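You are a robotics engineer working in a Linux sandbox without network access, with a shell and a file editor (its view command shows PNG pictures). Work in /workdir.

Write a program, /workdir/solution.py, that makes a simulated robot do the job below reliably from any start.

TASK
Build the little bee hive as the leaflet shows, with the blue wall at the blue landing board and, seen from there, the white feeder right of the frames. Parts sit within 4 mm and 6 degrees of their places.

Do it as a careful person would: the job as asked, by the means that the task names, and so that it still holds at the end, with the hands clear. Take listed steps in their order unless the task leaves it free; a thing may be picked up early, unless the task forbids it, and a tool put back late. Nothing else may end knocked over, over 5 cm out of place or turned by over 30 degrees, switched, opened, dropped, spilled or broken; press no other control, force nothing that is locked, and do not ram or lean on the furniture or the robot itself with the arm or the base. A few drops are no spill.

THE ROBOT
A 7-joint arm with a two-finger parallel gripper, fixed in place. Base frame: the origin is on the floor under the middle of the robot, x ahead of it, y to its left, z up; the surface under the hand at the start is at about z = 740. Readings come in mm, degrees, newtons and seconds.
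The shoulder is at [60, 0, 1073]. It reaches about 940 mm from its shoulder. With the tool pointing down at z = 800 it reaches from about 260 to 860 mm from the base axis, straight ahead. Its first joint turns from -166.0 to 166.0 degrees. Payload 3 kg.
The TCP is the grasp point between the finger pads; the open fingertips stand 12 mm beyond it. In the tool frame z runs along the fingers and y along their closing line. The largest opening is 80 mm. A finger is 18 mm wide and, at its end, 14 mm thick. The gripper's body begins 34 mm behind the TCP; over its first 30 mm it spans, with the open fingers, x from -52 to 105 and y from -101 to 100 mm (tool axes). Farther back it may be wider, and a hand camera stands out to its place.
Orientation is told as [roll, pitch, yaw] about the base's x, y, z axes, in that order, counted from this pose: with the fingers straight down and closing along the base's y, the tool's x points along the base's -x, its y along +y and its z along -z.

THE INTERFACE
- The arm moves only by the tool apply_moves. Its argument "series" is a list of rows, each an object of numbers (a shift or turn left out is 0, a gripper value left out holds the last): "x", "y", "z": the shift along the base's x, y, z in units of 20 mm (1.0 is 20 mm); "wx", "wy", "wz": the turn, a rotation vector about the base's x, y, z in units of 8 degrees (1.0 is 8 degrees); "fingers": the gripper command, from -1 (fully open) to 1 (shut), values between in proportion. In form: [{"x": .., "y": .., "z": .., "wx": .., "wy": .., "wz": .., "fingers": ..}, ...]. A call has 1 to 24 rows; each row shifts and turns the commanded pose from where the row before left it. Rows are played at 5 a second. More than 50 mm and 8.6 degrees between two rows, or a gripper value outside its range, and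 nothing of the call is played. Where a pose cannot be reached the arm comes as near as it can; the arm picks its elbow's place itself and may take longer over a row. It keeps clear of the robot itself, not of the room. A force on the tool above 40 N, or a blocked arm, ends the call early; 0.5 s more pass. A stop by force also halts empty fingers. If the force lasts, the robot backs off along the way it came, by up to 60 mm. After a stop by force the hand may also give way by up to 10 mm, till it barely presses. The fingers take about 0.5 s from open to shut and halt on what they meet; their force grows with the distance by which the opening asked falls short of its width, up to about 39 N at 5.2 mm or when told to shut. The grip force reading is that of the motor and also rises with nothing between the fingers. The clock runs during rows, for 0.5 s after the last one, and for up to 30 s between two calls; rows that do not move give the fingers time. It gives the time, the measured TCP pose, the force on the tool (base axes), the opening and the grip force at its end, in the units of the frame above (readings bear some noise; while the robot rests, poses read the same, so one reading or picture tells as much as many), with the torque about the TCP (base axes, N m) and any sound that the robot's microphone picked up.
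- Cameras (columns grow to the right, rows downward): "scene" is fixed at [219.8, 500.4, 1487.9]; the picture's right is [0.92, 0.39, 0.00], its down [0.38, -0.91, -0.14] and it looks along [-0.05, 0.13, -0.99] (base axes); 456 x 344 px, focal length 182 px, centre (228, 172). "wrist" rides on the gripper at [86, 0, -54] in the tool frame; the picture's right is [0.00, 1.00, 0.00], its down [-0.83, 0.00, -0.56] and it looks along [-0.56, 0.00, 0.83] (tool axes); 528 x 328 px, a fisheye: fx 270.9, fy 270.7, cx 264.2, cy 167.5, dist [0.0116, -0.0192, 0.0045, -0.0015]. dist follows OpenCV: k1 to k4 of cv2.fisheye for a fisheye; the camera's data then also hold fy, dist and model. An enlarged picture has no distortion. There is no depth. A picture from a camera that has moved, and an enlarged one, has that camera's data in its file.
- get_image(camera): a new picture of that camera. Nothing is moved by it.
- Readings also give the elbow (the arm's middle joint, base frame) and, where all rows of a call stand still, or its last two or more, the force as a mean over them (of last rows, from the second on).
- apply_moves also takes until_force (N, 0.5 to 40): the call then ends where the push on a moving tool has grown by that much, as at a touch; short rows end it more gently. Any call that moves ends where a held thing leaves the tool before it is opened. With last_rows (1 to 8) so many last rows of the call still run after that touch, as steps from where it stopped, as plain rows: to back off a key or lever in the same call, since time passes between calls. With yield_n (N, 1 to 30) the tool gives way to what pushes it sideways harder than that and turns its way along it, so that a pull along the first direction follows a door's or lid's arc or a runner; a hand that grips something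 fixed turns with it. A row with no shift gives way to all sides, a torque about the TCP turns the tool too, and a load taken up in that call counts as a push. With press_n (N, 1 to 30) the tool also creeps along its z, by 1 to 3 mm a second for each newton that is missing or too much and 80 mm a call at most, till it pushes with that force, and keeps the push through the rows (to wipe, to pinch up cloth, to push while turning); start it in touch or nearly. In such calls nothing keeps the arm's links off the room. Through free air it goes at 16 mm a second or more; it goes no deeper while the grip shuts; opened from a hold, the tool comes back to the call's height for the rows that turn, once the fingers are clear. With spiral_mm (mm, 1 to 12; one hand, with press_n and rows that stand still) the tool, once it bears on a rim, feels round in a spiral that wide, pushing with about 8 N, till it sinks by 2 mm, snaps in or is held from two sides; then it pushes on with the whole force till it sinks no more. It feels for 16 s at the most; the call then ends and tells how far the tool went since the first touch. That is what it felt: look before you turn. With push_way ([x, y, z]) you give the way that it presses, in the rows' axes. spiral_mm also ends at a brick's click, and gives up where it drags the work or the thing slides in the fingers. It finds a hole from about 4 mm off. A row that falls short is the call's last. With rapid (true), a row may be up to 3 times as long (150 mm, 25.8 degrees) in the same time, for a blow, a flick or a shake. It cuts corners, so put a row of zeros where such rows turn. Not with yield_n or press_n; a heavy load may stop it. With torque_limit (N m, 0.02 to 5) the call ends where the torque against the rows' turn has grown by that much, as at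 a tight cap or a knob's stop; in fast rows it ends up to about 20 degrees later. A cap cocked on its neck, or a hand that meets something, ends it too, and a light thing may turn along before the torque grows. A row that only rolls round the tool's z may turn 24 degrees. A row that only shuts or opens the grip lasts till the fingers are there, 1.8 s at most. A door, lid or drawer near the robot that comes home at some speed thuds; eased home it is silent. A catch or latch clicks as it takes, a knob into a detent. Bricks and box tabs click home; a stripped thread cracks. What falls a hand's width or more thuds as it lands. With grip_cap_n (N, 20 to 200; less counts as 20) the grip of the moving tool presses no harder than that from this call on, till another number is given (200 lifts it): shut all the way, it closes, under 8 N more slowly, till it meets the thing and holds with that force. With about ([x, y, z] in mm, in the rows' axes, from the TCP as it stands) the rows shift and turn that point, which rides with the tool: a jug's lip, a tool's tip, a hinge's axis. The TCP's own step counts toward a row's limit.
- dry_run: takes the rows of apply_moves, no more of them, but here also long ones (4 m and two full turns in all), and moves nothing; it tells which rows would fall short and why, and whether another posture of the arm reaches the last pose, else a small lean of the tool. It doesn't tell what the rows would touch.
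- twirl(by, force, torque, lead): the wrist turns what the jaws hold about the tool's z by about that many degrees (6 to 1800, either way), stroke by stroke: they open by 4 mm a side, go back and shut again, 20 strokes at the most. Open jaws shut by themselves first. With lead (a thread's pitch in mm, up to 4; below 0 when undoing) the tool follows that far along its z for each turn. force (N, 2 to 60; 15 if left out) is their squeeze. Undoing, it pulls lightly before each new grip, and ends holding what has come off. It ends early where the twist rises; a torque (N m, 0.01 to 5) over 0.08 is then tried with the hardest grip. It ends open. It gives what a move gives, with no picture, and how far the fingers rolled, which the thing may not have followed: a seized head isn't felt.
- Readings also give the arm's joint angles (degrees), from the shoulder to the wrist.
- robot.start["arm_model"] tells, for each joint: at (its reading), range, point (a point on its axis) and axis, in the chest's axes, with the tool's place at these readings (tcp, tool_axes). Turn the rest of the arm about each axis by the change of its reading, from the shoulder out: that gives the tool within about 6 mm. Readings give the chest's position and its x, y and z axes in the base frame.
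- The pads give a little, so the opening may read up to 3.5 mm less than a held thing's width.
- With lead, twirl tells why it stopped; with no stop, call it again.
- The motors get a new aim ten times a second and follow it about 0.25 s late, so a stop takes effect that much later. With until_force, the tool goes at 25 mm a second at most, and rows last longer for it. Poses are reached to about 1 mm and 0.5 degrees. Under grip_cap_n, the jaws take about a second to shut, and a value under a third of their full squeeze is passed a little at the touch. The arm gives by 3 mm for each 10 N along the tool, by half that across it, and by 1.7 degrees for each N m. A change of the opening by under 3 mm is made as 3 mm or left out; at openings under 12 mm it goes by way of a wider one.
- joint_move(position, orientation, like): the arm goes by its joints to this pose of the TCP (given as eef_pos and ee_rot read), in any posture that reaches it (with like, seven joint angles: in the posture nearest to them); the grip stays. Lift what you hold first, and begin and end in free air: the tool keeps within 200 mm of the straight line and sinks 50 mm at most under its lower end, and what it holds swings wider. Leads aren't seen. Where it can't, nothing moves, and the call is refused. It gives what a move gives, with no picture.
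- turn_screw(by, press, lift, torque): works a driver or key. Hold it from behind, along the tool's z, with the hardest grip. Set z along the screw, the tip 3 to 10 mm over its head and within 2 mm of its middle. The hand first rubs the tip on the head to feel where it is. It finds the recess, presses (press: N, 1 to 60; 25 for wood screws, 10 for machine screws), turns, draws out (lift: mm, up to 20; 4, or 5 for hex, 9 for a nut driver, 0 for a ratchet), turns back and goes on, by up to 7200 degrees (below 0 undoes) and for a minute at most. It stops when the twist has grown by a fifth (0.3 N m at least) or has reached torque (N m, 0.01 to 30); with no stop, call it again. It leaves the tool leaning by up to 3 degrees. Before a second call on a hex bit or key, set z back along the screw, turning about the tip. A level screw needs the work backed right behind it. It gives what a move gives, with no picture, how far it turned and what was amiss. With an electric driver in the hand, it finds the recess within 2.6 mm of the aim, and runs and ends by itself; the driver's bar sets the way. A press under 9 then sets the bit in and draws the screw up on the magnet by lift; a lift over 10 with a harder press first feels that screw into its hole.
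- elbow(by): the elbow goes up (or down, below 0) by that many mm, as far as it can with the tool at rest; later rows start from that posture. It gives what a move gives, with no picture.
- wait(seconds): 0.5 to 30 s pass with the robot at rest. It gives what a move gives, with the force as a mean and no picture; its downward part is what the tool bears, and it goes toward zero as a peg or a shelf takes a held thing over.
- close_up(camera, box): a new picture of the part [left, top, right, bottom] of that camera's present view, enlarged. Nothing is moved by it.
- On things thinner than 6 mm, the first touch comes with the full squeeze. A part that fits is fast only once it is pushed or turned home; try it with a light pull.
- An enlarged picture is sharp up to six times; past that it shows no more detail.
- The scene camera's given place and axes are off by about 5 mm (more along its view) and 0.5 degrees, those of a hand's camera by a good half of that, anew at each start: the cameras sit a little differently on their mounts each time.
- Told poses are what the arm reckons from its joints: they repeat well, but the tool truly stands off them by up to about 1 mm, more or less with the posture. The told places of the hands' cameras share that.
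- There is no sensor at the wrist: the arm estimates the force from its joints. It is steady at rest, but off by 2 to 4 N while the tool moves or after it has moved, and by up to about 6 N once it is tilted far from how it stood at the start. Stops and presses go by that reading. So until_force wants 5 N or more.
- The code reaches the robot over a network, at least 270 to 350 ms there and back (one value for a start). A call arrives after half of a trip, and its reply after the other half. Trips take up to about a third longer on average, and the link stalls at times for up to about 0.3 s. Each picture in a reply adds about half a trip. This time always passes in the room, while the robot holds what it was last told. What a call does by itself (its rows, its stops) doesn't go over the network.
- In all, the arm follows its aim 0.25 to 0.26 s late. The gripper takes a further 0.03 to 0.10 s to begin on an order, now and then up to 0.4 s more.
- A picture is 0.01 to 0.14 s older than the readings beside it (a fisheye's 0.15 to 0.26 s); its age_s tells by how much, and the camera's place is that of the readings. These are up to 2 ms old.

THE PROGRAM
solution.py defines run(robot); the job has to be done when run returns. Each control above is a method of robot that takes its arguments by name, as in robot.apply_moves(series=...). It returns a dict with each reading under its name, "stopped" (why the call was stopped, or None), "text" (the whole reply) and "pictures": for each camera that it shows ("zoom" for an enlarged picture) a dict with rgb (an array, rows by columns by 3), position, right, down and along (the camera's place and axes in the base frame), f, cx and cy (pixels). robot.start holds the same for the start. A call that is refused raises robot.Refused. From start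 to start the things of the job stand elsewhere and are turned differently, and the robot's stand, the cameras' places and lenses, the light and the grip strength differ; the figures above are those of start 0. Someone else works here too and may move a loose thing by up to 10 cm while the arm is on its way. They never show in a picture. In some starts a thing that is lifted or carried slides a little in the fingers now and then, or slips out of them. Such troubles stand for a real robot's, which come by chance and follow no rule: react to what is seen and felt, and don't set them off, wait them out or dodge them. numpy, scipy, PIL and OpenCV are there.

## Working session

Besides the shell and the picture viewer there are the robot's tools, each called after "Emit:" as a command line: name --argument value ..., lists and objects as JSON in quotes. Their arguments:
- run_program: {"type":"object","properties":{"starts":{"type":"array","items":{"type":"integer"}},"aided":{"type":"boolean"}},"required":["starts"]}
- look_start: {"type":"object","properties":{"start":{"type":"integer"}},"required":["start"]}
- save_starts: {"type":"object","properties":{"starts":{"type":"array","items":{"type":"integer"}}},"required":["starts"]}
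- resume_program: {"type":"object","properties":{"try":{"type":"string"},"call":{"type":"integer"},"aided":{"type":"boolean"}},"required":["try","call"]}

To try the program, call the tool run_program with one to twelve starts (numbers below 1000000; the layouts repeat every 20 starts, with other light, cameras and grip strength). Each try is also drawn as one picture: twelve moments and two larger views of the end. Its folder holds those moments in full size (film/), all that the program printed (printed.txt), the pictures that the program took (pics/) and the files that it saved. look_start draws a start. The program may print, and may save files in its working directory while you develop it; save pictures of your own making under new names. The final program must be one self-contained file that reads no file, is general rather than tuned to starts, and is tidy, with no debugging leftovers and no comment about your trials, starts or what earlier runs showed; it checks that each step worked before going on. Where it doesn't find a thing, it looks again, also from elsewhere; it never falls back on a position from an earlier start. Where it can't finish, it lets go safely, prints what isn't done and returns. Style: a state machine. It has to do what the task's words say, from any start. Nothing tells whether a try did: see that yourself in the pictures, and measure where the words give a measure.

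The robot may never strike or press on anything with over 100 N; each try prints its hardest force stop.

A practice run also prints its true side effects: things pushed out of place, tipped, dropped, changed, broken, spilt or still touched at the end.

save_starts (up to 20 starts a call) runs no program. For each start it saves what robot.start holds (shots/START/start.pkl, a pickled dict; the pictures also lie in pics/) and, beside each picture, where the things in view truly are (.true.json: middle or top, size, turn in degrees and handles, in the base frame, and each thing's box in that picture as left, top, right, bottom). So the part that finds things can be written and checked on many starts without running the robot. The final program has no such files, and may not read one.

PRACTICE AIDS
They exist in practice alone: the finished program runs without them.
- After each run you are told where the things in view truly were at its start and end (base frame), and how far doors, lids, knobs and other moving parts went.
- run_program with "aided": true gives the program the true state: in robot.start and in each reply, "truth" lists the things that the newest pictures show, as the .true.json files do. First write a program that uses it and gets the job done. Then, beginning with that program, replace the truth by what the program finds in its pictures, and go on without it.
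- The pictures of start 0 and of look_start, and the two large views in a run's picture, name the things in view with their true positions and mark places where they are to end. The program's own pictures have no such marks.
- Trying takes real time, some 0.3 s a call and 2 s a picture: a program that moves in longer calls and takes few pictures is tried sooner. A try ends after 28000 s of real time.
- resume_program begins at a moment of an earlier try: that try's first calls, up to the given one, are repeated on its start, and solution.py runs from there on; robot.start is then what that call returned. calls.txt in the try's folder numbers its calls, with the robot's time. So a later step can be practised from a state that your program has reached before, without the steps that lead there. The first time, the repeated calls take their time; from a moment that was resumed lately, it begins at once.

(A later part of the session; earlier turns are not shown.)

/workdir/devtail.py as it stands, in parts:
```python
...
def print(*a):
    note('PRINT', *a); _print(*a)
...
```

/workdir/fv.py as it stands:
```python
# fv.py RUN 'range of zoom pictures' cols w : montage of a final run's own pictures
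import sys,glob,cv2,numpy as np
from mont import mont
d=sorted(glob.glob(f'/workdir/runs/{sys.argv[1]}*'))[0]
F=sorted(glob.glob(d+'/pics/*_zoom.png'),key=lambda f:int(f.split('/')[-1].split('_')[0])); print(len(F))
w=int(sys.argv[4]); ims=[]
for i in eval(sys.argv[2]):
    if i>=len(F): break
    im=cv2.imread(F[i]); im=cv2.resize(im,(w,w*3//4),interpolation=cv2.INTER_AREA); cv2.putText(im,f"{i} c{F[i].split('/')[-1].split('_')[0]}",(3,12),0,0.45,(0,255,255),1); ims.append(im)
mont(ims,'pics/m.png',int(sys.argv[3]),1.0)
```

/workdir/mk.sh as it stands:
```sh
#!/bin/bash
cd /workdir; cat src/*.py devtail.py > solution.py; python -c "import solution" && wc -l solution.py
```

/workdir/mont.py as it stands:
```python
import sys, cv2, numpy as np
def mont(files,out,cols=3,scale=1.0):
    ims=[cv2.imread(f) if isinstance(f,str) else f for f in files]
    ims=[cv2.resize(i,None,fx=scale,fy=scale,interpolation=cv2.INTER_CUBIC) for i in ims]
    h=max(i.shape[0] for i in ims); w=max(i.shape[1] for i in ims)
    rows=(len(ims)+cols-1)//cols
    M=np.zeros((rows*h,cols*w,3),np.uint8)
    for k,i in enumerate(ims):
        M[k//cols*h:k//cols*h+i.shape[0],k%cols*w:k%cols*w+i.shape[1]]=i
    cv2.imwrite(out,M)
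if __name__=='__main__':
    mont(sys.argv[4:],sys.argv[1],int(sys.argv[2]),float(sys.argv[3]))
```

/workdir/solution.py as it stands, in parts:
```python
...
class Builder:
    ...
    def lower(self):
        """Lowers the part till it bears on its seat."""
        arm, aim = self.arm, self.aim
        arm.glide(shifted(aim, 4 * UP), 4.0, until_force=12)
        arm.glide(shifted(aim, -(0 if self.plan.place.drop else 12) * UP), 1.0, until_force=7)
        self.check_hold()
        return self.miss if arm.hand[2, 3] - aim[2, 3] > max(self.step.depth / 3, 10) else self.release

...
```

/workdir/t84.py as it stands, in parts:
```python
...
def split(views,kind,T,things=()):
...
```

View /workdir/pics/m.png

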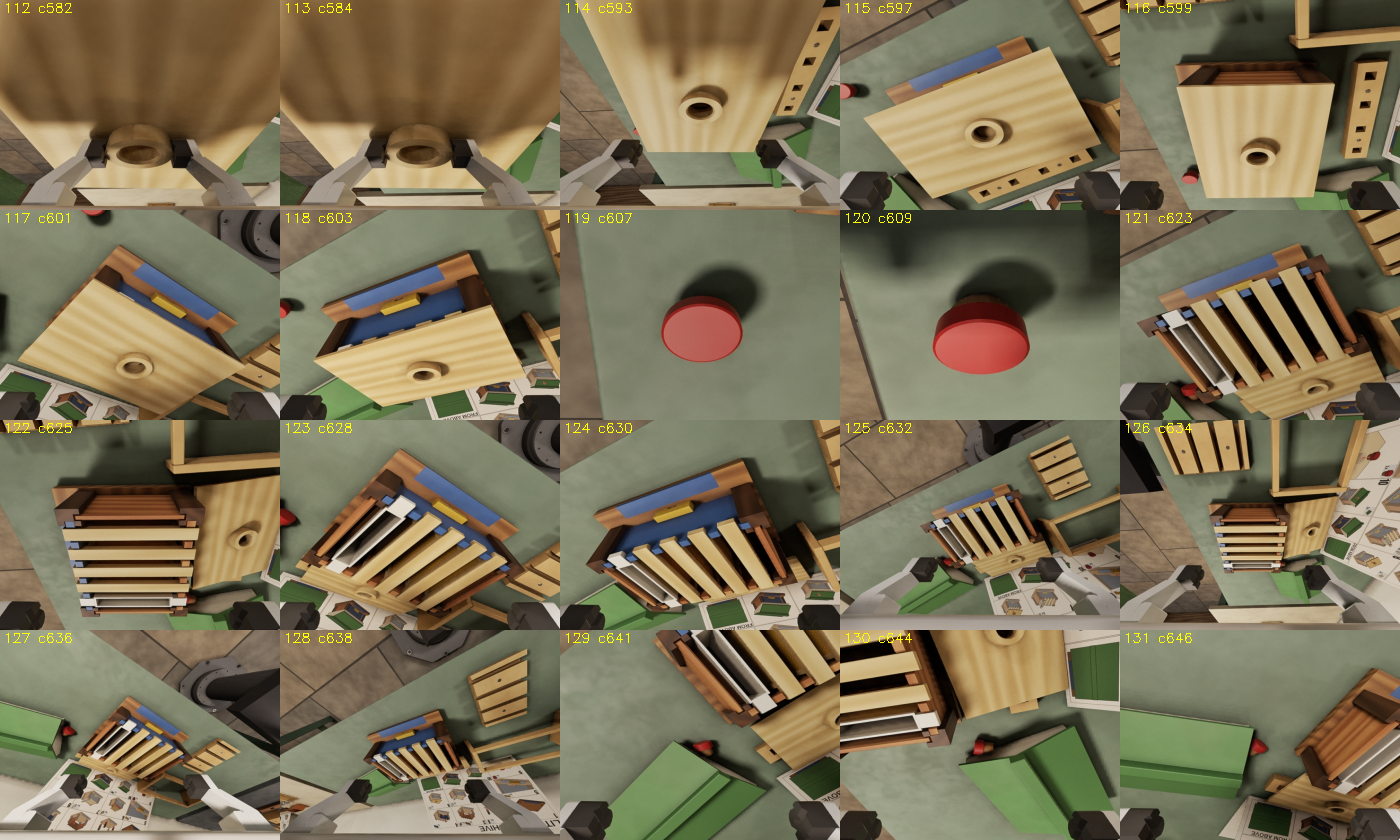

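```bash
cd /workdir && cat > probe.py <<'E'
import numpy as np
def show(tag, r):
    print(tag, r.get('t'), r.get('eef_pos'), r.get('ee_rot'), r.get('finger_gap'), r.get('ft_force'), r.get('stopped'))
    t = r.get('truth') or []
    for x in (t if isinstance(t, list) else t.get('things', t)):
        s = str(x)
        if 'crown' in s or 'bung' in s: print('   ', s[:170])
def run(robot):
    show('start', robot.start); print(robot.start.get('text', '')[:600])
    show('scene', robot.get_image(camera='scene'))
    show('wrist', robot.get_image(camera='wrist'))
    show('wait', robot.wait(seconds=1.5))
    show('wrist', robot.get_image(camera='wrist'))
E
cp probe.py solution.py
```

```text
(no output)
```

Emit:
resume_program --try "070_start270" --call 569 --aided true

```text
start 270: the program ran to its end; ended at 978 s after 4 calls; force stops 0; side effects: mh bung is still touched; picture: runs/071_start270/film.png
truly, at the start (base frame, mm): hive floor board middle [338.0, 458.0, 752.0], turned -4.0 degrees; corner post middle [260.0, 643.0, 807.0], turned 0.0 degrees; corner post middle [320.0, 643.0, 807.0], turned 90.0 degrees; corner post middle [380.0, 643.0, 807.0], turned 0.0 degrees; corner post middle [440.0, 643.0, 807.0], turned 90.0 degrees; end wall middle [70.0, 334.0, 798.0], turned 0.0 degrees; end wall middle [70.0, 380.0, 798.0], turned 0.0 degrees; notched wall middle [70.0, 426.0, 798.0], turned 0.0 degrees; entrance wall middle [70.0, 472.0, 798.0], turned 0.0 degrees; comb frame middle [-34.0, 603.0, 796.0], turned 0.0 degrees; comb frame middle [13.0, 603.0, 796.0], turned 0.0 degrees; comb frame middle [60.0, 603.0, 796.0], turned 0.0 degrees; comb frame middle [107.0, 603.0, 796.0], turned 0.0 degrees; syrup feeder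 middle [154.0, 603.0, 798.0], turned 0.0 degrees; entrance block middle [518.0, 384.0, 752.0], turned 145.0 degrees; crown board middle [726.0, 371.0, 751.0], turned -176.0 degrees
truly, at the end (base frame, mm): hive floor board middle [338.0, 458.0, 752.0], turned -4.0 degrees; corner post middle [244.0, 546.0, 807.0], turned 86.0 degrees; corner post middle [434.0, 400.0, 807.0], turned -94.0 degrees; corner post middle [234.0, 415.0, 807.0], turned 176.0 degrees; end wall middle [239.0, 481.0, 816.0], turned -94.0 degrees; comb frame middle [338.0, 474.0, 823.0], turned -4.0 degrees; entrance block middle [333.0, 402.0, 776.0], turned -4.0 degrees; crown board middle [339.0, 473.0, 880.0], turned 176.0 degrees; cork bung middle [339.0, 471.0, 980.0], turned -141.0 degrees; hive roof middle [658.0, 640.0, 785.0], turned 13.0 degrees; leaflet middle [268.0, 796.0, 873.0], turned 1.0 degrees
start 973.9 [339.7, 472.0, 995.8] [0.0, -0.2, 85.3] 30.8 [1.4, -0.7, 0.5] None
    {'name': 'crown board', 'centre': [339.0, 473.0, 880.0], 'size': [226.0, 158.0, 22.0], 'yaw': 176.0, 'tilt': 0, 'foot_top_z': [869.0, 891.0]}
every row is in reach
scene None None None None None None
    {'name': 'crown board', 'centre': [339.0, 473.0, 880.0], 'size': [226.0, 158.0, 22.0], 'yaw': 176.0, 'tilt': 0, 'foot_top_z': [869.0, 891.0]}
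wrist None None None None None None
    {'name': 'crown board', 'centre': [339.0, 473.0, 880.0], 'size': [226.0, 158.0, 22.0], 'yaw': 176.0, 'tilt': 0, 'foot_top_z': [869.0, 891.0]}
    {'name': 'cork bung', 'centre': [339.0, 471.0, 980.0], 'size': [31.0, 31.0, 30.0], 'yaw': -141.0, 'tilt': 0, 'foot_top_z': [965.0, 995.0]}
wait 977.1 [340.0, 471.5, 995.8] [-0.1, 0.0, 85.6] 30.8 [1.1, 0.1, 0.2] None
    {'name': 'crown board', 'centre': [339.0, 473.0, 880.0], 'size': [226.0, 158.0, 22.0], 'yaw': 176.0, 'tilt': 0, 'foot_top_z': [869.0, 891.0]}
    {'name': 'cork bung', 'centre': [339.0, 471.0, 980.0], 'size': [31.0, 31.0, 30.0], 'yaw': -141.0, 'tilt': 0, 'foot_top_z': [965.0, 995.0]}
wrist None None None None None None
    {'name': 'crown board', 'centre': [339.0, 473.0, 880.0], 'size': [226.0, 158.0, 22.0], 'yaw': 176.0, 'tilt': 0, 'foot_top_z': [869.0, 891.0]}
    {'name': 'cork bung', 'centre': [339.0, 471.0, 980.0], 'size': [31.0, 31.0, 30.0], 'yaw': -141.0, 'tilt': 0, 'foot_top_z': [965.0, 995.0]}
```

```bash
cd /workdir && cp final_070.py solution.py
```

```text
(no output)
```

```bash
cd /workdir && cat > probe.py <<'E'
import numpy as np
def show(tag, r):
    print(tag, r.get('t'), r.get('eef_pos'), r.get('finger_gap'), r.get('ft_force'), r.get('stopped'), [l for l in r.get('text', '').split('\n') if 'sound' in l.lower() or 'thud' in l.lower()])
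    for x in r.get('truth') or []:
        if 'crown' in x['name'] or 'bung' in x['name']: print('   ', x['name'], x['centre'], x['yaw'], x['tilt'])
def run(robot):
    a = np.radians(85.3); s = 8 * np.array([np.cos(a), np.sin(a)]) + 6 * np.array([-np.sin(a), np.cos(a)])
    show('move', robot.apply_moves(series=[{'z': -1.125}] * 2 + [{'x': s[0] / 20, 'y': s[1] / 20}, {'x': 0.0}]))
    show('wrist', robot.get_image(camera='wrist'))
    show('wait', robot.wait(seconds=1.5))
    show('wrist', robot.get_image(camera='wrist'))
    show('rise', robot.apply_moves(series=[{'z': 1.3}] * 2))
    show('wrist', robot.get_image(camera='wrist'))
E
cp probe.py solution.py
```

```text
(no output)
```

Emit:
resume_program --try "070_start270" --call 569 --aided true

```text
start 270: the program ran to its end; ended at 981 s after 6 calls; force stops 0; side effects: mh bung is still touched; picture: runs/072_start270/film.png
truly, at the start (base frame, mm): hive floor board middle [338.0, 458.0, 752.0], turned -4.0 degrees; corner post middle [260.0, 643.0, 807.0], turned 0.0 degrees; corner post middle [320.0, 643.0, 807.0], turned 90.0 degrees; corner post middle [380.0, 643.0, 807.0], turned 0.0 degrees; corner post middle [440.0, 643.0, 807.0], turned 90.0 degrees; end wall middle [70.0, 334.0, 798.0], turned 0.0 degrees; end wall middle [70.0, 380.0, 798.0], turned 0.0 degrees; notched wall middle [70.0, 426.0, 798.0], turned 0.0 degrees; entrance wall middle [70.0, 472.0, 798.0], turned 0.0 degrees; comb frame middle [-34.0, 603.0, 796.0], turned 0.0 degrees; comb frame middle [13.0, 603.0, 796.0], turned 0.0 degrees; comb frame middle [60.0, 603.0, 796.0], turned 0.0 degrees; comb frame middle [107.0, 603.0, 796.0], turned 0.0 degrees; syrup feeder middle [154.0, 603.0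, 798.0], turned 0.0 degrees; entrance block middle [518.0, 384.0, 752.0], turned 145.0 degrees; crown board middle [726.0, 371.0, 751.0], turned -176.0 degrees
truly, at the end (base frame, mm): hive floor board middle [338.0, 458.0, 752.0], turned -4.0 degrees; corner post middle [244.0, 546.0, 807.0], turned 86.0 degrees; corner post middle [234.0, 415.0, 807.0], turned 176.0 degrees; end wall middle [239.0, 481.0, 816.0], turned -94.0 degrees; comb frame middle [338.0, 474.0, 823.0], turned -4.0 degrees; entrance block middle [333.0, 402.0, 776.0], turned -4.0 degrees; crown board middle [339.0, 473.0, 880.0], turned 176.0 degrees; cork bung middle [333.0, 480.0, 987.0], turned -141.0 degrees; hive roof middle [658.0, 640.0, 785.0], turned 13.0 degrees; leaflet middle [268.0, 796.0, 873.0], turned 1.0 degrees
move 975.5 [334.3, 480.6, 950.3] 30.8 [-1.1, -0.2, 0.5] None []
    crown board [339.0, 473.0, 880.0] 176.0 0
    cork bung [334.0, 480.0, 934.0] -141.0 0
wrist None None None None None []
    crown board [339.0, 473.0, 880.0] 176.0 0
    cork bung [334.0, 480.0, 935.0] -141.0 0
wait 978.3 [334.3, 480.5, 950.4] 30.8 [-1.1, -0.1, 0.4] None []
    crown board [339.0, 473.0, 880.0] 176.0 0
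    cork bung [334.0, 480.0, 935.0] -141.0 0
wrist None None None None None []
    crown board [339.0, 473.0, 880.0] 176.0 0
    cork bung [334.0, 480.0, 935.0] -141.0 0
rise 980.0 [333.9, 480.3, 1002.5] 30.8 [0.4, 0.0, 2.5] None []
    crown board [339.0, 473.0, 880.0] 176.0 0
    cork bung [333.0, 480.0, 987.0] -141.0 0
wrist None None None None None []
    crown board [339.0, 473.0, 880.0] 176.0 0
    cork bung [333.0, 480.0, 987.0] -141.0 0
```

```bash
cd /workdir && cp final_070.py solution.py
```

```text
(no output)
```

```bash
cd /workdir && cat > probe.py <<'E'
import numpy as np
def show(tag, r):
    print(tag, r.get('t'), r.get('eef_pos'), r.get('finger_gap'), r.get('ft_force'), r.get('stopped'))
    for x in r.get('truth') or []:
        if 'crown' in x['name'] or 'bung' in x['name']: print('   ', x['name'], x['centre'], x['yaw'], x['tilt'])
def run(robot):
    show('start', robot.start); print(robot.start.get('text', '')[:900])
    show('wrist', robot.get_image(camera='wrist'))
    show('scene', robot.get_image(camera='scene'))
    show('wait', robot.wait(seconds=1.5))
    show('wrist', robot.get_image(camera='wrist'))
    show('rise', robot.apply_moves(series=[{'z': 1.3}] * 2))
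    show('wrist', robot.get_image(camera='wrist'))
E
cp probe.py solution.py
```

```text
(no output)
```

Emit:
resume_program --try "070_start270" --call 570 --aided true

```text
start 270: the program ran to its end; ended at 981 s after 6 calls; force stops 0; side effects: mh bung is still touched; picture: runs/073_start270/film.png
truly, at the start (base frame, mm): hive floor board middle [338.0, 458.0, 752.0], turned -4.0 degrees; corner post middle [260.0, 643.0, 807.0], turned 0.0 degrees; corner post middle [320.0, 643.0, 807.0], turned 90.0 degrees; corner post middle [380.0, 643.0, 807.0], turned 0.0 degrees; corner post middle [440.0, 643.0, 807.0], turned 90.0 degrees; end wall middle [70.0, 334.0, 798.0], turned 0.0 degrees; end wall middle [70.0, 380.0, 798.0], turned 0.0 degrees; notched wall middle [70.0, 426.0, 798.0], turned 0.0 degrees; entrance wall middle [70.0, 472.0, 798.0], turned 0.0 degrees; comb frame middle [-34.0, 603.0, 796.0], turned 0.0 degrees; comb frame middle [13.0, 603.0, 796.0], turned 0.0 degrees; comb frame middle [60.0, 603.0, 796.0], turned 0.0 degrees; comb frame middle [107.0, 603.0, 796.0], turned 0.0 degrees; syrup feeder middle [154.0, 603.0, 798.0], turned 0.0 degrees; entrance block middle [518.0, 384.0, 752.0], turned 145.0 degrees; crown board middle [726.0, 371.0, 751.0], turned -176.0 degrees
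truly, at the end (base frame, mm): hive floor board middle [338.0, 458.0, 752.0], turned -4.0 degrees; corner post middle [244.0, 546.0, 807.0], turned 86.0 degrees; corner post middle [234.0, 415.0, 807.0], turned 176.0 degrees; end wall middle [239.0, 481.0, 816.0], turned -94.0 degrees; comb frame middle [338.0, 474.0, 823.0], turned -4.0 degrees; entrance block middle [333.0, 402.0, 776.0], turned -4.0 degrees; crown board middle [339.0, 473.0, 880.0], turned 176.0 degrees; cork bung middle [334.0, 480.0, 1002.0], turned -141.0 degrees; hive roof middle [658.0, 640.0, 785.0], turned 13.0 degrees; leaflet middle [268.0, 796.0, 873.0], turned 1.0 degrees
start 975.3 [335.0, 480.2, 965.4] 30.8 [-0.9, -1.2, 0.9] None
    crown board [339.0, 473.0, 880.0] 176.0 0
    cork bung [334.0, 480.0, 949.0] -141.0 1
t: 975.3
eef_pos: [335.0, 480.2, 965.4]
ee_rot: [0.0, 0.3, 86.1]
ft_force: [-0.9, -1.2, 0.9]
torque: [0.17, -0.08, -0.1]
finger_gap: 30.8
finger_force: 21.4
joint angles: [61.9, 8.5, -1.7, 124.3, 0.2, 47.4, -26.0]
elbow: [123.1, 112.2, 1373.2]
joints allow a turn about the tool's z of: [150.0, -180.0]
chest position: [0.2, -0.2, 1073.1]
chest axes: [[1.0, 0.0, 0.0], [0.0, 1.0, 0.0], [0.0, 0.0, 1.0]]
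wrist None None None None None
    crown board [339.0, 473.0, 880.0] 176.0 0
    cork bung [334.0, 480.0, 949.0] -141.0 1
scene None None None None None
    crown board [339.0, 473.0, 880.0] 176.0 0
    cork bung [334.0, 480.0, 949.0] -141.0 1
wait 978.6 [335.0, 480.1, 965.4] 30.8 [-0.9, -1.3, 0.8] None
    crown board [339.0, 473.0, 880.0] 176.0 0
    cork bung [334.0, 480.0, 949.0] -141.0 1
wrist None None None None None
    crown board [339.0, 473.0, 880.0] 176.0 0
    cork bung [334.0, 480.0, 949.0] -141.0 1
rise 980.2 [334.9, 480.2, 1017.9] 30.8 [0.4, 0.0, -0.3] None
    crown board [339.0, 473.0, 880.0] 176.0 0
    cork bung [334.0, 480.0, 1002.0] -141.0 1
wrist None None None None None
    crown board [339.0, 473.0, 880.0] 176.0 0
    cork bung [334.0, 480.0, 1002.0] -141.0 1
```

```bash
cd /workdir && cp final_070.py solution.py
```

```text
(no output)
```

```bash
cd /workdir && cat > probe.py <<'E'
import numpy as np
def show(tag, r):
    print(tag, r.get('t'), r.get('eef_pos'), r.get('finger_gap'), r.get('stopped'))
    for x in r.get('truth') or []:
        if 'crown' in x['name'] or 'bung' in x['name']: print('   ', x['name'], x['centre'], x['yaw'], x['tilt'])
def run(robot):
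    robot.apply_moves(series=[{'fingers': -1}])
    show('wrist', robot.get_image(camera='wrist'))
    robot.apply_moves(series=[{'z': 2}] * 4)
    show('wrist', robot.get_image(camera='wrist'))
E
cp probe.py solution.py
```

```text
(no output)
```

Emit:
resume_program --try "070_start270" --call 570 --aided true

```text
start 270: the program ran to its end; ended at 979 s after 4 calls; force stops 0; side effects: none; picture: runs/074_start270/film.png
truly, at the start (base frame, mm): hive floor board middle [338.0, 458.0, 752.0], turned -4.0 degrees; corner post middle [260.0, 643.0, 807.0], turned 0.0 degrees; corner post middle [320.0, 643.0, 807.0], turned 90.0 degrees; corner post middle [380.0, 643.0, 807.0], turned 0.0 degrees; corner post middle [440.0, 643.0, 807.0], turned 90.0 degrees; end wall middle [70.0, 334.0, 798.0], turned 0.0 degrees; end wall middle [70.0, 380.0, 798.0], turned 0.0 degrees; notched wall middle [70.0, 426.0, 798.0], turned 0.0 degrees; entrance wall middle [70.0, 472.0, 798.0], turned 0.0 degrees; comb frame middle [-34.0, 603.0, 796.0], turned 0.0 degrees; comb frame middle [13.0, 603.0, 796.0], turned 0.0 degrees; comb frame middle [60.0, 603.0, 796.0], turned 0.0 degrees; comb frame middle [107.0, 603.0, 796.0], turned 0.0 degrees; syrup feeder middle [154.0, 603.0, 798.0], turned 0.0 degrees; entrance block middle [518.0, 384.0, 752.0], turned 145.0 degrees; crown board middle [726.0, 371.0, 751.0], turned -176.0 degrees
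truly, at the end (base frame, mm): hive floor board middle [338.0, 458.0, 752.0], turned -4.0 degrees; corner post middle [244.0, 546.0, 807.0], turned 86.0 degrees; corner post middle [234.0, 415.0, 807.0], turned 176.0 degrees; end wall middle [239.0, 481.0, 816.0], turned -94.0 degrees; entrance block middle [333.0, 402.0, 776.0], turned -4.0 degrees; crown board middle [339.0, 473.0, 880.0], turned 176.0 degrees; cork bung middle [341.0, 471.0, 896.0], turned -138.0 degrees; hive roof middle [658.0, 640.0, 785.0], turned 13.0 degrees; leaflet middle [268.0, 796.0, 873.0], turned 1.0 degrees
wrist None None None None
    crown board [339.0, 473.0, 880.0] 176.0 0
    cork bung [341.0, 471.0, 896.0] -138.0 20
wrist None None None None
    crown board [339.0, 473.0, 880.0] 176.0 0
    cork bung [341.0, 471.0, 896.0] -138.0 20
```

```bash
cd /workdir && cp final_070.py solution.py; cat src/h_bench.py; cat src/b_kit.py
```

```text
# ---------------------------------------------------------------- what is known of the table

def on_table(shape, T):
    """Pose T made exact if the shape rests on the table there, or else None."""
    normals = ConvexHull(shape.corners).equations[:, :3] @ T[:3, :3].T
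    axis = np.cross(normals[normals[:, 2].argmin()], -UP)
    if np.linalg.norm(axis) > 0.07 or abs(heights([(shape, T)])[0] - TABLE) > 3.5:
        return None
    U = nudged(shape, T, np.r_[0, 0, 0, np.degrees(axis[::-1])])
    return shifted(U, (TABLE - heights([(shape, U)])[0]) * UP)


class Part:
    """A part that is not built in yet. A fallen one is taken before others of its kind."""

    def __init__(self, kind, T, fallen=False):
        self.kind, self.T, self.fallen = kind, T, fallen
        self.failures = []    # poses of the hand from which moving it did not work


class Bench:
    """The floor board with what is built on it, the loose parts and their racks."""

    def __init__(self):
        self.floor = None
        self.built = [(FLOOR, np.eye(4))]
        self.hive = FLOOR
        self.loose, self.racks, self.homes = [], [], []
        self.ground = None

    def of(self, kind):
        return [part for part in self.loose if part.kind is kind]

    def others(self, but=None):
        return [(part.kind.shape, part.T) for part in self.loose if part is not but]

    def things(self, but=None):
        if self.floor is None:
            return []
        return [(shape, self.floor @ T) for shape, T in self.built] + self.others(but)

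    def skyline(self, but=None):
        return max([TABLE + RIM] + [heights([thing])[1] for thing in self.things(but)])

    def hidden(self, eye, points):
        """The share of the points that the hive hides from the eye."""
        if self.floor is None:
            return 0.0
        return self.hive.hides(apply(inv(self.floor), eye), apply(inv(self.floor), points)).mean()

    def planner(self, kinematics, part):
        return Planner(kinematics, self.things(part), self.racks, self.skyline(part), part.failures)

    def add(self, shape, T):
        self.built.append((shape, T))
        self.hive = merged(self.built)

    def take_stock(self):
        """Notes the racks, and the ground that is known to be table as things stand on it."""
        self.homes = [(part.kind, part.T) for part in self.loose]
        self.racks = racks(self.homes)
        corners = np.vstack([apply(T, shape.corners) for shape, T in self.things()])[:, :2]
        self.ground = Shape([np.vstack([np.insert(corners, 2, z, axis=1) for z in (0, 2 * TABLE)])], step=500)

    def sight_hive(self, views, span=0):
        """Fits the hive to pictures, searching within span if that is given. Returns the pose and its support."""
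        hiding, starts = self.others(), [self.floor]
        if span:
            ticks = np.arange(-span, span + 1, 5.0)
            poses = [slid(self.floor, [0, 0, yaw]) for yaw in range(-45, 46, 3)]
            starts += sweep(views, self.hive, poses, lattice(ticks, ticks, [0]), 5.0, hiding, keep=5)
        fits = [slid(T, adjust(lambda x: [(view, self.hive, slid(T, x)) for view in views],
                               [3, 3, 1], (8, 5, 3, 2), hiding)[0]) for T in starts]
        return max(((T, support(views, self.hive, T, hiding)) for T in fits), key=lambda fit: fit[1])

    def shows_hive(self, views):
        return sum(len(view.edges(self.hive, self.floor, self.others())[0]) for view in views) > 60

    def sight_part(self, views, kind, T, but=None):
        """Fits a part near pose T to pictures. Returns the pose and the belief in it."""
        def best(starts):
            fits = [refine(views, kind, start, things, (9, 6, 4, 3, 2)) for start in starts]
            return max(((U, belief(views, kind, U, things)) for U in fits), key=lambda fit: fit[1], default=(T, 0))

        things = self.things(but)
        near, twisted = best([T]), best(T @ pose(yaw=turn) for turn in kind.twists[1:])
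        if twisted[1] > near[1] + 0.035 * (but is not None):
            near = twisted
        if near[1] > 0.72:
            return near
        ticks = np.arange(-15, 16, 1.5)
        poses = [slid(near[0], [0, 0, turn * 90 / kind.shape.radius]) for turn in range(-4, 5)]
        far = best(sweep(views, kind.shape, poses, lattice(ticks, ticks, [0]), 1.5, things, keep=4))
        return far if far[1] > near[1] + 0.1 else near

    def confirms(self, views, part, T):
        """How well the pictures confirm a known part at pose T. In a shadow its edges alone may do so."""
        things = self.things(part)
        return max(belief(views, part.kind, T, things), support(views, part.kind.shape, T, things) - 0.22)

    def seek(self, views, part, centre, span):
        """The likeliest pose of a lost part, as (belief, pose): as it was, standing elsewhere, or lying anyhow."""
        kind, things = part.kind, self.things(part)
        guesses = [part.T @ pose(yaw=turn) for turn in kind.twists]
        guesses += [T for _, T in locate(views, kind, centre, span, things, 2)]
        fits = [refine(views, kind, T, things, (6, 4, 3, 2), 3, 3) for T in guesses]
        rated = [(belief(views, kind, T, things), T) for T in fits]
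        if max(rating for rating, _ in rated) < 0.62:
            rated.append(hunt(views, kind, centre, span, things))
        rating, T = max(rated, key=lambda r: r[0])
        if kind is END_KIND and T[2, 2] < 0:
            T = T @ pose(z=WALL_HEIGHT, roll=180)
        if not kind.period:
            T = T @ pose(yaw=np.degrees(np.arctan2(-T[2, 0], T[2, 1])))
        flat = on_table(kind.shape, T)
        return rating, T if flat is None else refine(views, kind, flat, things, (3, 2))

    def review(self, views, but):
        """Fits the other loose parts anew, as far as the pictures show them."""
        for part in self.loose:
            if part is not but and any(len(view.edges(part.kind.shape, part.T)[0]) > 30 for view in views):
                T, rating = self.sight_part(views, part.kind, part.T, part)
                if rating > 0.55:
                    part.T = T

    def berths(self, part, lies):
        """Where a part may be set down, as (pose, pose at rest): in a home of its kind, or in the open."""
        def laid(place, yaw, roll, face):
            T = pose(yaw=yaw, roll=roll) @ pose(yaw=face)
            return shifted(T, place - [*apply(T, kind.shape.centre)[:2], heights([(kind.shape, T)])[0]])

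        kind = part.kind
        berths = [(home @ pose(yaw=turn),) * 2 for other, home in self.homes if other is kind
                  for turn in range(0, 360, 180 if kind.period == 180 else 90)]
        places = lattice(range(-700, 701, 30), range(-700, 701, 30), [TABLE])
        places = places[self.ground.distance(places) < -kind.shape.radius / 3]
        obstacles = self.things(part) + self.racks
        room = np.min([shape.distance(apply(inv(T), places + 5 * UP)) for shape, T in obstacles], axis=0)
        worth = (np.minimum(room - kind.shape.radius, 70) - np.abs(np.linalg.norm(places[:, :2], axis=1) - 520) / 8
                 - np.linalg.norm(places - part.T[:3, 3], axis=1) / 20 + np.minimum(-self.ground.distance(places), 40))
        spread = list(apply(self.floor, lattice((0, -35), (-50, -20, MIDDLE), [BOARD]))) * (kind is POST_KIND)
        for k in np.argsort(-worth):
            if room[k] > kind.shape.radius and all(np.linalg.norm(places[k] - place) > 70 for place in spread):
                spread.append(places[k])
        return berths + [(laid(place, yaw, lie, face), laid(place, yaw, lie // 90 * 90, face)) for lie, place, yaw, face
                         in itertools.product(lies, spread[:6], range(0, 360, 45), kind.twists)]


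# ---------------------------------------------------------------- the kit and the hand

TABLE = 740.0
PIXEL_CENTRE = 0.5
BOARD = 24.0                          # thickness of the floor board and of the low racks
WALL_HEIGHT = 105.0
FRONT, BACK, SIDE = -51.0, 81.0, 100.0   # lines of the posts on the floor board; the landing board is at -y
MIDDLE = (FRONT + BACK) / 2
NOTCHES = (-72.0, -36.0, 0.0, 36.0, 72.0)
RIM = BOARD + WALL_HEIGHT
LUG = 11.4                            # thickness of the lugs of frames and feeder
CROWN_TOP = 22.0
PLUG_STEM, PLUG_TOP = 16.0, 30.0
RIDGE = 89.0
ROOF_SEAT = RIM - 10


def prism(outline, half, axis):
    """A convex outline, drawn out by half to both sides along x (axis 0) or y (axis 1)."""
    return np.array([np.insert(np.array(p, float), axis, side) for p in outline for side in (-half, half)])


def notched_wall(entrance):
    def tooth(a, b):
        top = a + 2.4 * (a > -93), b - 2.4 * (b < 93)
        return prism([(a, 93), (b, 93), (a, 100), (b, 100), (top[0], WALL_HEIGHT), (top[1], WALL_HEIGHT)], 4.5, 1)

    ends = [-93.4] + [x + side for x in NOTCHES for side in (-10.3, 10.3)] + [93.4]
    feet = [box(-93.4, -23.5, -4.5, 4.5, 0, 13), box(23.5, 93.4, -4.5, 4.5, 0, 13)] if entrance else []
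    return Shape([slab(93.4, 4.5, 13 * entrance, 93), *feet, *(tooth(a, b) for a, b in zip(ends[::2], ends[1::2]))])


def tongue(side):
    return np.vstack([box(7 * side, 23 * side, 0, 8, 0, 12), box(7 * side, 20.8 * side, 8, 11, 0, 9.8)])


FLOOR = Shape([slab(118, 99, 0, BOARD)],
              [rectangle(x - 7, x + 7, y - 7, y + 7, BOARD) for x in (-SIDE, SIDE) for y in (FRONT, BACK)]
              + [rectangle(-75, 75, -99, -73, BOARD)])
POST = Shape([box(-6, 13, -6, 13, 0, 105), box(-13, -5, -13, -5, 0, 105), box(-13, -6, 5, 13, 0, 105),
              box(5, 13, -13, -6, 0, 105), np.vstack([slab(6.6, 6.6, -15, 0), slab(4, 4, -18, -15)])], step=1.5)
END_WALL = Shape([np.vstack([slab(59.5, 4.5, 2.4, WALL_HEIGHT - 2.4), slab(57.4, 2.3, 0, WALL_HEIGHT)])], step=1.5)
BACK_WALL = notched_wall(False)
BLUE_WALL = notched_wall(True)
BLOCK = Shape([box(-28, 28, -12, 0, 7, 24), box(-28, -7, -12, 0, 0, 7), box(7, 28, -12, 0, 0, 7),
               tongue(-1), tongue(1)], step=1.0)
FRAME = Shape([slab(76, 10, -LUG, 0), slab(55, 7, -92, -LUG)], step=1.5)
FEEDER = Shape([slab(55, 13, -87.5, 0), slab(76, 10, -LUG, 0)], [rectangle(-52.5, 52.5, -10, 10, 0)], step=1.5)
CROWN = Shape([slab(113, 79, 0, 6.7), np.vstack([ring(21, 6.7), ring(21, CROWN_TOP)])], [ring(14, CROWN_TOP)])
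PLUG = Shape([np.vstack([ring(16, PLUG_STEM), ring(16, PLUG_TOP - 1), ring(15, PLUG_TOP)]),
              np.vstack([ring(10.5, 0), ring(12, 5), ring(12, PLUG_STEM)])], step=1.0)
ROOF = Shape([prism([(0, 68), (0, 75), (side * 98, 29), (side * 98, 35.5)], 130, 0) for side in (-1, 1)]
             + [slab(130, 11, 68, RIDGE), prism([(-88, 0), (88, 0), (-88, 33), (88, 33), (0, 68)], 122.5, 0)])
TABLE_TOP = Shape([slab(2000, 2000, -50, 0)], step=2000), pose(z=TABLE)

# The hand's frame has its origin at the TCP, z back along the fingers, y along their closing line
# and x away from the camera, so that its roll, pitch and yaw are those of the readings.
HAND = Shape([np.vstack([slab(17, 100, 36, 36), slab(22, 104, 48, 48), slab(32, 104, 112, 112)]),
              box(28, 52, -18, 18, 52, 92),
              prism([(-98, 50), (-112, 69), (-92, 86), (-77, 66)], 14, 1),
              prism([(-82, 70), (-90, 82), (-28, 112), (-28, 98)], 7, 1),
              np.vstack([ring(46, 105, 8), ring(85, 125, 8), ring(85, 165, 8)])], step=8.0)
FINGER = Shape([box(-9, 9, 0, 14, -12, 11),
                np.vstack([box(-9, 9, 5, 14, 9, 9), box(-10.5, 10.5, 14, 27, 30, 40)])], step=3.0)


def fingers(hand, gap):
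    return [(FINGER, hand @ pose(yaw=side) @ pose(y=gap / 2)) for side in (0, 180)]


def outfit(hand, gap, load=()):
    """The hand, its fingers and its load, which is a list of (shape, pose in the hand)."""
    return [(HAND, hand), *fingers(hand, gap), *((shape, hand @ T) for shape, T in load)]


def clearance(group, others, enough=40.0):
    """The least distance between two lists of (shape, pose), or enough if it is more."""
    least = enough
    for a, A in group:
        for b, B in others:
            T = inv(B) @ A
            if np.linalg.norm(apply(T, a.centre) - b.centre) - a.radius - b.radius < least:
                least = min(least, b.gap_to(apply(T, a.points), least), a.gap_to(apply(inv(T), b.points), least))
    return least
```

```bash
cd /workdir && cat > probe.py <<'E'
import numpy as np
def show(tag, r):
    print(tag, r.get('t'), r.get('eef_pos'), r.get('ee_rot'), r.get('finger_gap'), r.get('stopped'))
    for x in r.get('truth') or []:
        if 'crown' in x['name'] or 'bung' in x['name']: print('   ', x['name'], x['centre'], x['yaw'], x['tilt'])
def run(robot):
    show('start', robot.start)
    show('wrist', robot.get_image(camera='wrist'))
E
cp probe.py solution.py; cat runs/070_start270/pics/623_zoom.json | head -c 600
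```

```text
{"position": [291.2, 403.6, 1135.2], "right": [-0.8706, 0.492, 0.0011], "down": [0.4772, 0.844, 0.2449], "along": [0.1196, 0.2138, -0.9695], "f": 449.3, "cx": 272.8, "cy": 293.4, "age_s": 0.193}
```

Emit:
resume_program --try "070_start270" --call 572 --aided true

```text
start 270: the program ran to its end; ended at 979 s after 1 calls; force stops 0; side effects: none; picture: runs/075_start270/film.png
truly, at the start (base frame, mm): hive floor board middle [338.0, 458.0, 752.0], turned -4.0 degrees; corner post middle [260.0, 643.0, 807.0], turned 0.0 degrees; corner post middle [320.0, 643.0, 807.0], turned 90.0 degrees; corner post middle [380.0, 643.0, 807.0], turned 0.0 degrees; corner post middle [440.0, 643.0, 807.0], turned 90.0 degrees; end wall middle [70.0, 334.0, 798.0], turned 0.0 degrees; end wall middle [70.0, 380.0, 798.0], turned 0.0 degrees; notched wall middle [70.0, 426.0, 798.0], turned 0.0 degrees; entrance wall middle [70.0, 472.0, 798.0], turned 0.0 degrees; comb frame middle [-34.0, 603.0, 796.0], turned 0.0 degrees; comb frame middle [13.0, 603.0, 796.0], turned 0.0 degrees; comb frame middle [60.0, 603.0, 796.0], turned 0.0 degrees; comb frame middle [107.0, 603.0, 796.0], turned 0.0 degrees; syrup feeder middle [154.0, 603.0, 798.0], turned 0.0 degrees; entrance block middle [518.0, 384.0, 752.0], turned 145.0 degrees; crown board middle [726.0, 371.0, 751.0], turned -176.0 degrees
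truly, at the end (base frame, mm): hive floor board middle [338.0, 458.0, 752.0], turned -4.0 degrees; corner post middle [244.0, 546.0, 807.0], turned 86.0 degrees; corner post middle [234.0, 415.0, 807.0], turned 176.0 degrees; end wall middle [239.0, 481.0, 816.0], turned -94.0 degrees; entrance block middle [333.0, 402.0, 776.0], turned -4.0 degrees; crown board middle [339.0, 473.0, 880.0], turned 176.0 degrees; cork bung middle [341.0, 471.0, 896.0], turned -138.0 degrees; hive roof middle [658.0, 640.0, 785.0], turned 13.0 degrees; leaflet middle [268.0, 796.0, 873.0], turned 1.0 degrees
start 978.6 [320.9, 457.9, 1054.0] [0.0, 19.9, 60.1] 80.1 None
    crown board [339.0, 473.0, 880.0] 176.0 0
    cork bung [341.0, 471.0, 896.0] -138.0 20
wrist None None None None None
    crown board [339.0, 473.0, 880.0] 176.0 0
    cork bung [341.0, 471.0, 896.0] -138.0 20
```

```bash
cd /workdir && cp final_070.py solution.py
```

```text
(no output)
```

```bash
cd /workdir && awk '$2>330 && $2<560' runs/070_start263/calls.txt | awk '{printf "%s:%s:%s ", $1,$2,substr($4,1,1)}' | cut -c1-3000; echo; python fv.py 070_start263 'range(50,80)' 6 230
```

```text
182:330.5:a 183:332.7:a 184:333.9:a 185:335.4:a 186:337.5:a 187:338.7:a 188:339.0:c 189:346.5:j 190:346.8:d 191:348.2:a 192:348.5:c 193:350.4:a 194:350.7:c 195:352.4:a 196:355.3:a 197:356.5:a 198:357.7:a 199:359.0:a 200:360.2:a 201:361.8:a 202:364.4:a 203:367.4:j 204:367.7:d 205:369.3:a 206:369.6:c 207:372.0:a 208:372.4:c 209:374.0:a 210:375.2:a 211:376.4:a 212:380.0:a 213:380.3:c 214:383.8:a 215:385.2:a 216:385.6:c 217:387.4:a 218:387.7:c 219:390.1:a 220:391.3:a 221:392.6:a 222:396.2:a 223:396.5:c 224:399.6:a 225:401.1:a 226:401.4:c 227:403.3:a 228:403.6:c 229:406.7:a 230:407.9:a 231:409.2:a 232:412.8:a 233:413.1:c 234:416.4:a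 235:418.1:a 236:418.4:c 237:420.2:a 238:420.6:c 239:423.1:a 240:424.4:a 241:425.6:a 242:429.2:a 243:429.5:c 244:432.4:a 245:434.0:a 246:434.3:c 247:436.2:a 248:436.5:c 249:439.5:a 250:440.7:a 251:441.9:a 252:445.6:a 253:445.9:c 254:449.1:a 255:450.3:a 256:452.2:j 257:452.5:d 258:454.1:a 259:454.4:c 260:456.4:a 261:456.7:c 262:459.4:a 263:460.6:a 264:461.8:a 265:465.4:a 266:465.8:c 267:472.8:a 268:474.4:a 269:475.6:a 270:477.1:a 271:478.9:a 272:480.4:a 273:481.4:a 274:484.3:j 275:484.6:c 276:487.6:j 277:487.9:c 278:492.6:j 279:492.9:c 280:495.9:j 281:496.2:c 282:507.2:j 283:507.5:d 284:509.0:a 285:509.3:c 286:511.1:a 287:511.5:c 288:513.1:a 289:515.8:a 290:517.0:a 291:518.2:a 292:519.4:a 293:520.7:a 294:522.3:a 295:524.9:a 296:529.5:j 297:529.8:d 298:531.5:a 299:531.8:c 300:533.5:a 301:533.8:c 302:535.5:a 303:539.3:a 304:539.6:c 305:545.7:a 306:548.9:a 307:550.1:a 308:551.5:a 309:553.4:a 310:554.6:a 311:554.9:c 

158
```

View /workdir/pics/m.png

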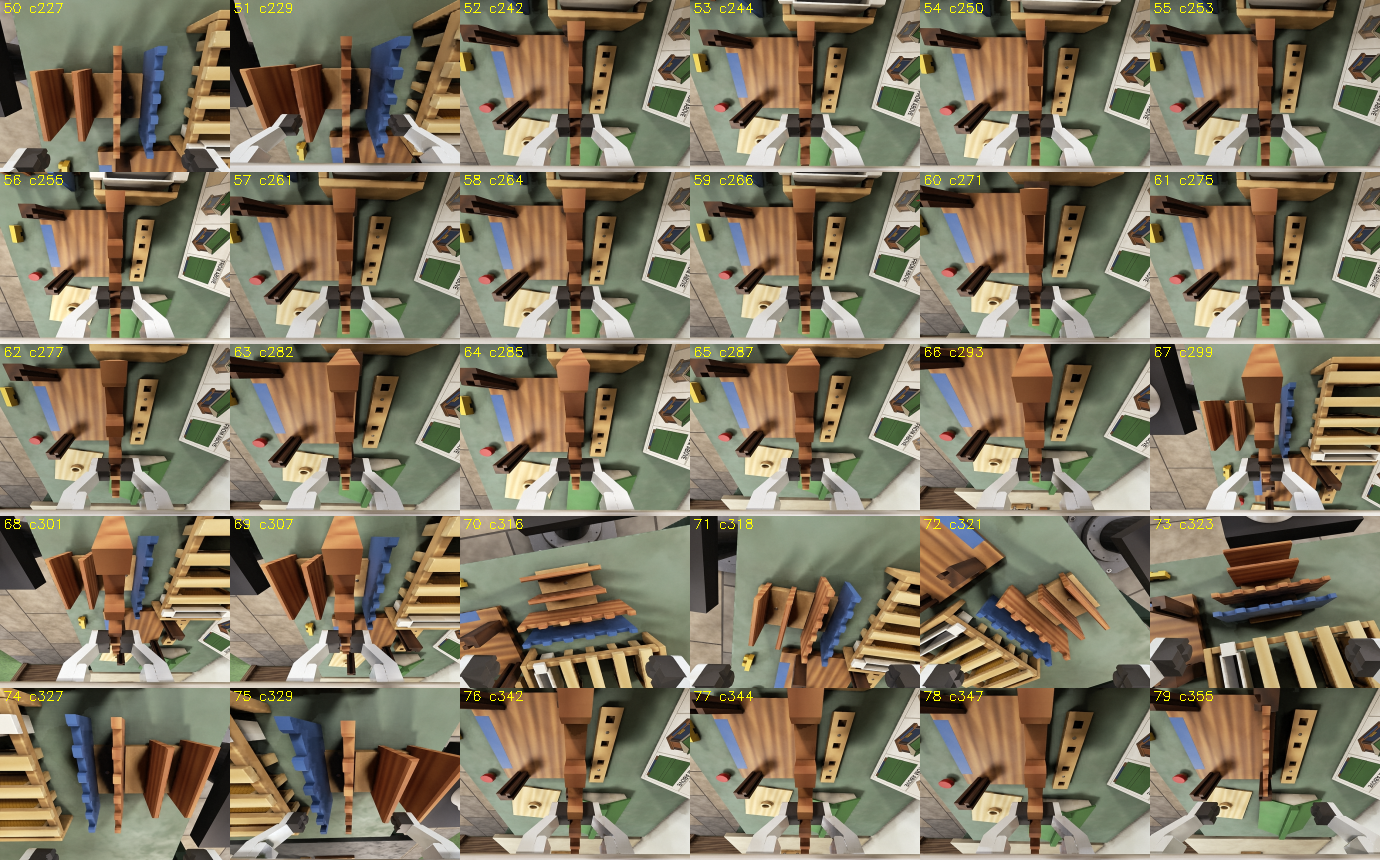

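```bash
cd /workdir && cat runs/0{07,08,10,11,12,14,18,19,20,22,25,31,34,36,44,55,62,63,70}_*/printed.txt | grep -E "left the tool|slipped" | sed -E 's/: the arm was stopped: (stopped in )?/ /; s/:? ?the held thing left.*//' | sed -E 's/row [0-9]+/rows/' | sort | uniq -c; ls runs/*/snaps.pkl 2>/dev/null | tail -5; cat rs.py; cat x_drop.py; cat xs.sh
```

```text
      4 blue wall rows
      9 crown board rows
      6 end wall rows
      2 entrance block
      6 entrance block rows
      2 feeder
      2 feeder rows
      1 feeder: it slipped out of the fingers
      2 frame
     16 frame rows
      1 frame: it slipped out of the fingers
      2 notched wall rows
      1 plug
      4 plug rows
      1 post
      7 post rows
      2 roof rows
runs/068_start254/snaps.pkl
runs/069_start1000/snaps.pkl
runs/069_start1054/snaps.pkl
runs/069_start1058/snaps.pkl
runs/069_start254/snaps.pkl
# rs.py RUN left [nth] -> builds solution.py for a resume from the snapshot with so many steps left; prints the call number
import sys,glob,pickle,base64,zlib,re,subprocess
d=sorted(glob.glob(f'/workdir/runs/{sys.argv[1]}*'))[0]
S=[s for s in pickle.load(open(d+'/snaps.pkl','rb')) if s['left']==int(sys.argv[2])]; s=S[int(sys.argv[3]) if len(sys.argv)>3 else 0]
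subprocess.run(['./mk.sh'])
src=open('solution.py').read().replace('RESUME = None','RESUME = '+repr(base64.b64encode(zlib.compress(pickle.dumps(s))).decode()))
open('solution.py','w').write(src)
print(d,s['t'])
L=open(d+'/calls.txt').read().splitlines()
for l in L:
    m=re.findall(r'[\d.]+',l)
    if len(m)>1 and abs(float(m[1])-s['t'])<6: print(l[:100])


def experiment(B):
    rng = np.random.default_rng(SEED); steps = list(B.todo); arm = B.arm
    note("STATE", "x")
    for kind in [POST_KIND, WALLS[rng.integers(3)], (FRAME_KIND, FRAME_KIND, FEEDER_KIND)[rng.integers(3)], BLOCK_KIND, PLUG_KIND]:
        if not B.bench.of(kind): continue
        step = next(s for s in steps if s.kind is kind); B.todo = steps[steps.index(step) if False else [s is step for s in steps].index(True):]
        parts = B.bench.of(kind); B.part = part = parts[rng.integers(len(parts))]; B.plan = B.direct_plan(part)
        if not B.plan: continue
        note("STATE", "approach")
        if B.approach() != B.grasp or B.grasp() != B.lift: continue
        hand, clear, top = B.plan.pick.route.path; k = rng.uniform(0.05, 0.9)
        arm.follow([shifted(arm.hand, 20 * UP)], 7.0); arm.follow([clear], 25.0)
        rows = [dict(r) for r in arm.rows(clear, top, 12.0, 7.0)]; rows[int(k * len(rows))]["fingers"] = 1 - (B.plan.pick.grip.width + 5) / 40
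        arm.play(rows); arm.robot.wait(seconds=1.5); B.held = None
        part.T = between(clear, top, k) @ inv(B.plan.pick.grip.hand)
        note("STATE", "search"); arm.open_to(80)
        last = np.r_[apply(part.T, part.kind.shape.centre)[:2], TABLE + 60]
        views = B.pictures(last, 4, 170); t = time.process_time()
        rating, T = B.bench.seek(views, part, last, 210)
        print(kind.name, round(k, 2), _fmt(rating), *([] if T is None else [_fmt(apply(T, kind.shape.centre)), _fmt(tilt_of(T))]), round(time.process_time() - t))
        if rating > 0.45: part.T = T
        else: B.bench.loose.remove(part)
        SHOTS[-1]['found'] = T; B.part = None
#!/bin/bash
python rs.py $1 $2; echo "SEED = $4" >> solution.py; cat $3 >> solution.py; python -c "import solution"
```

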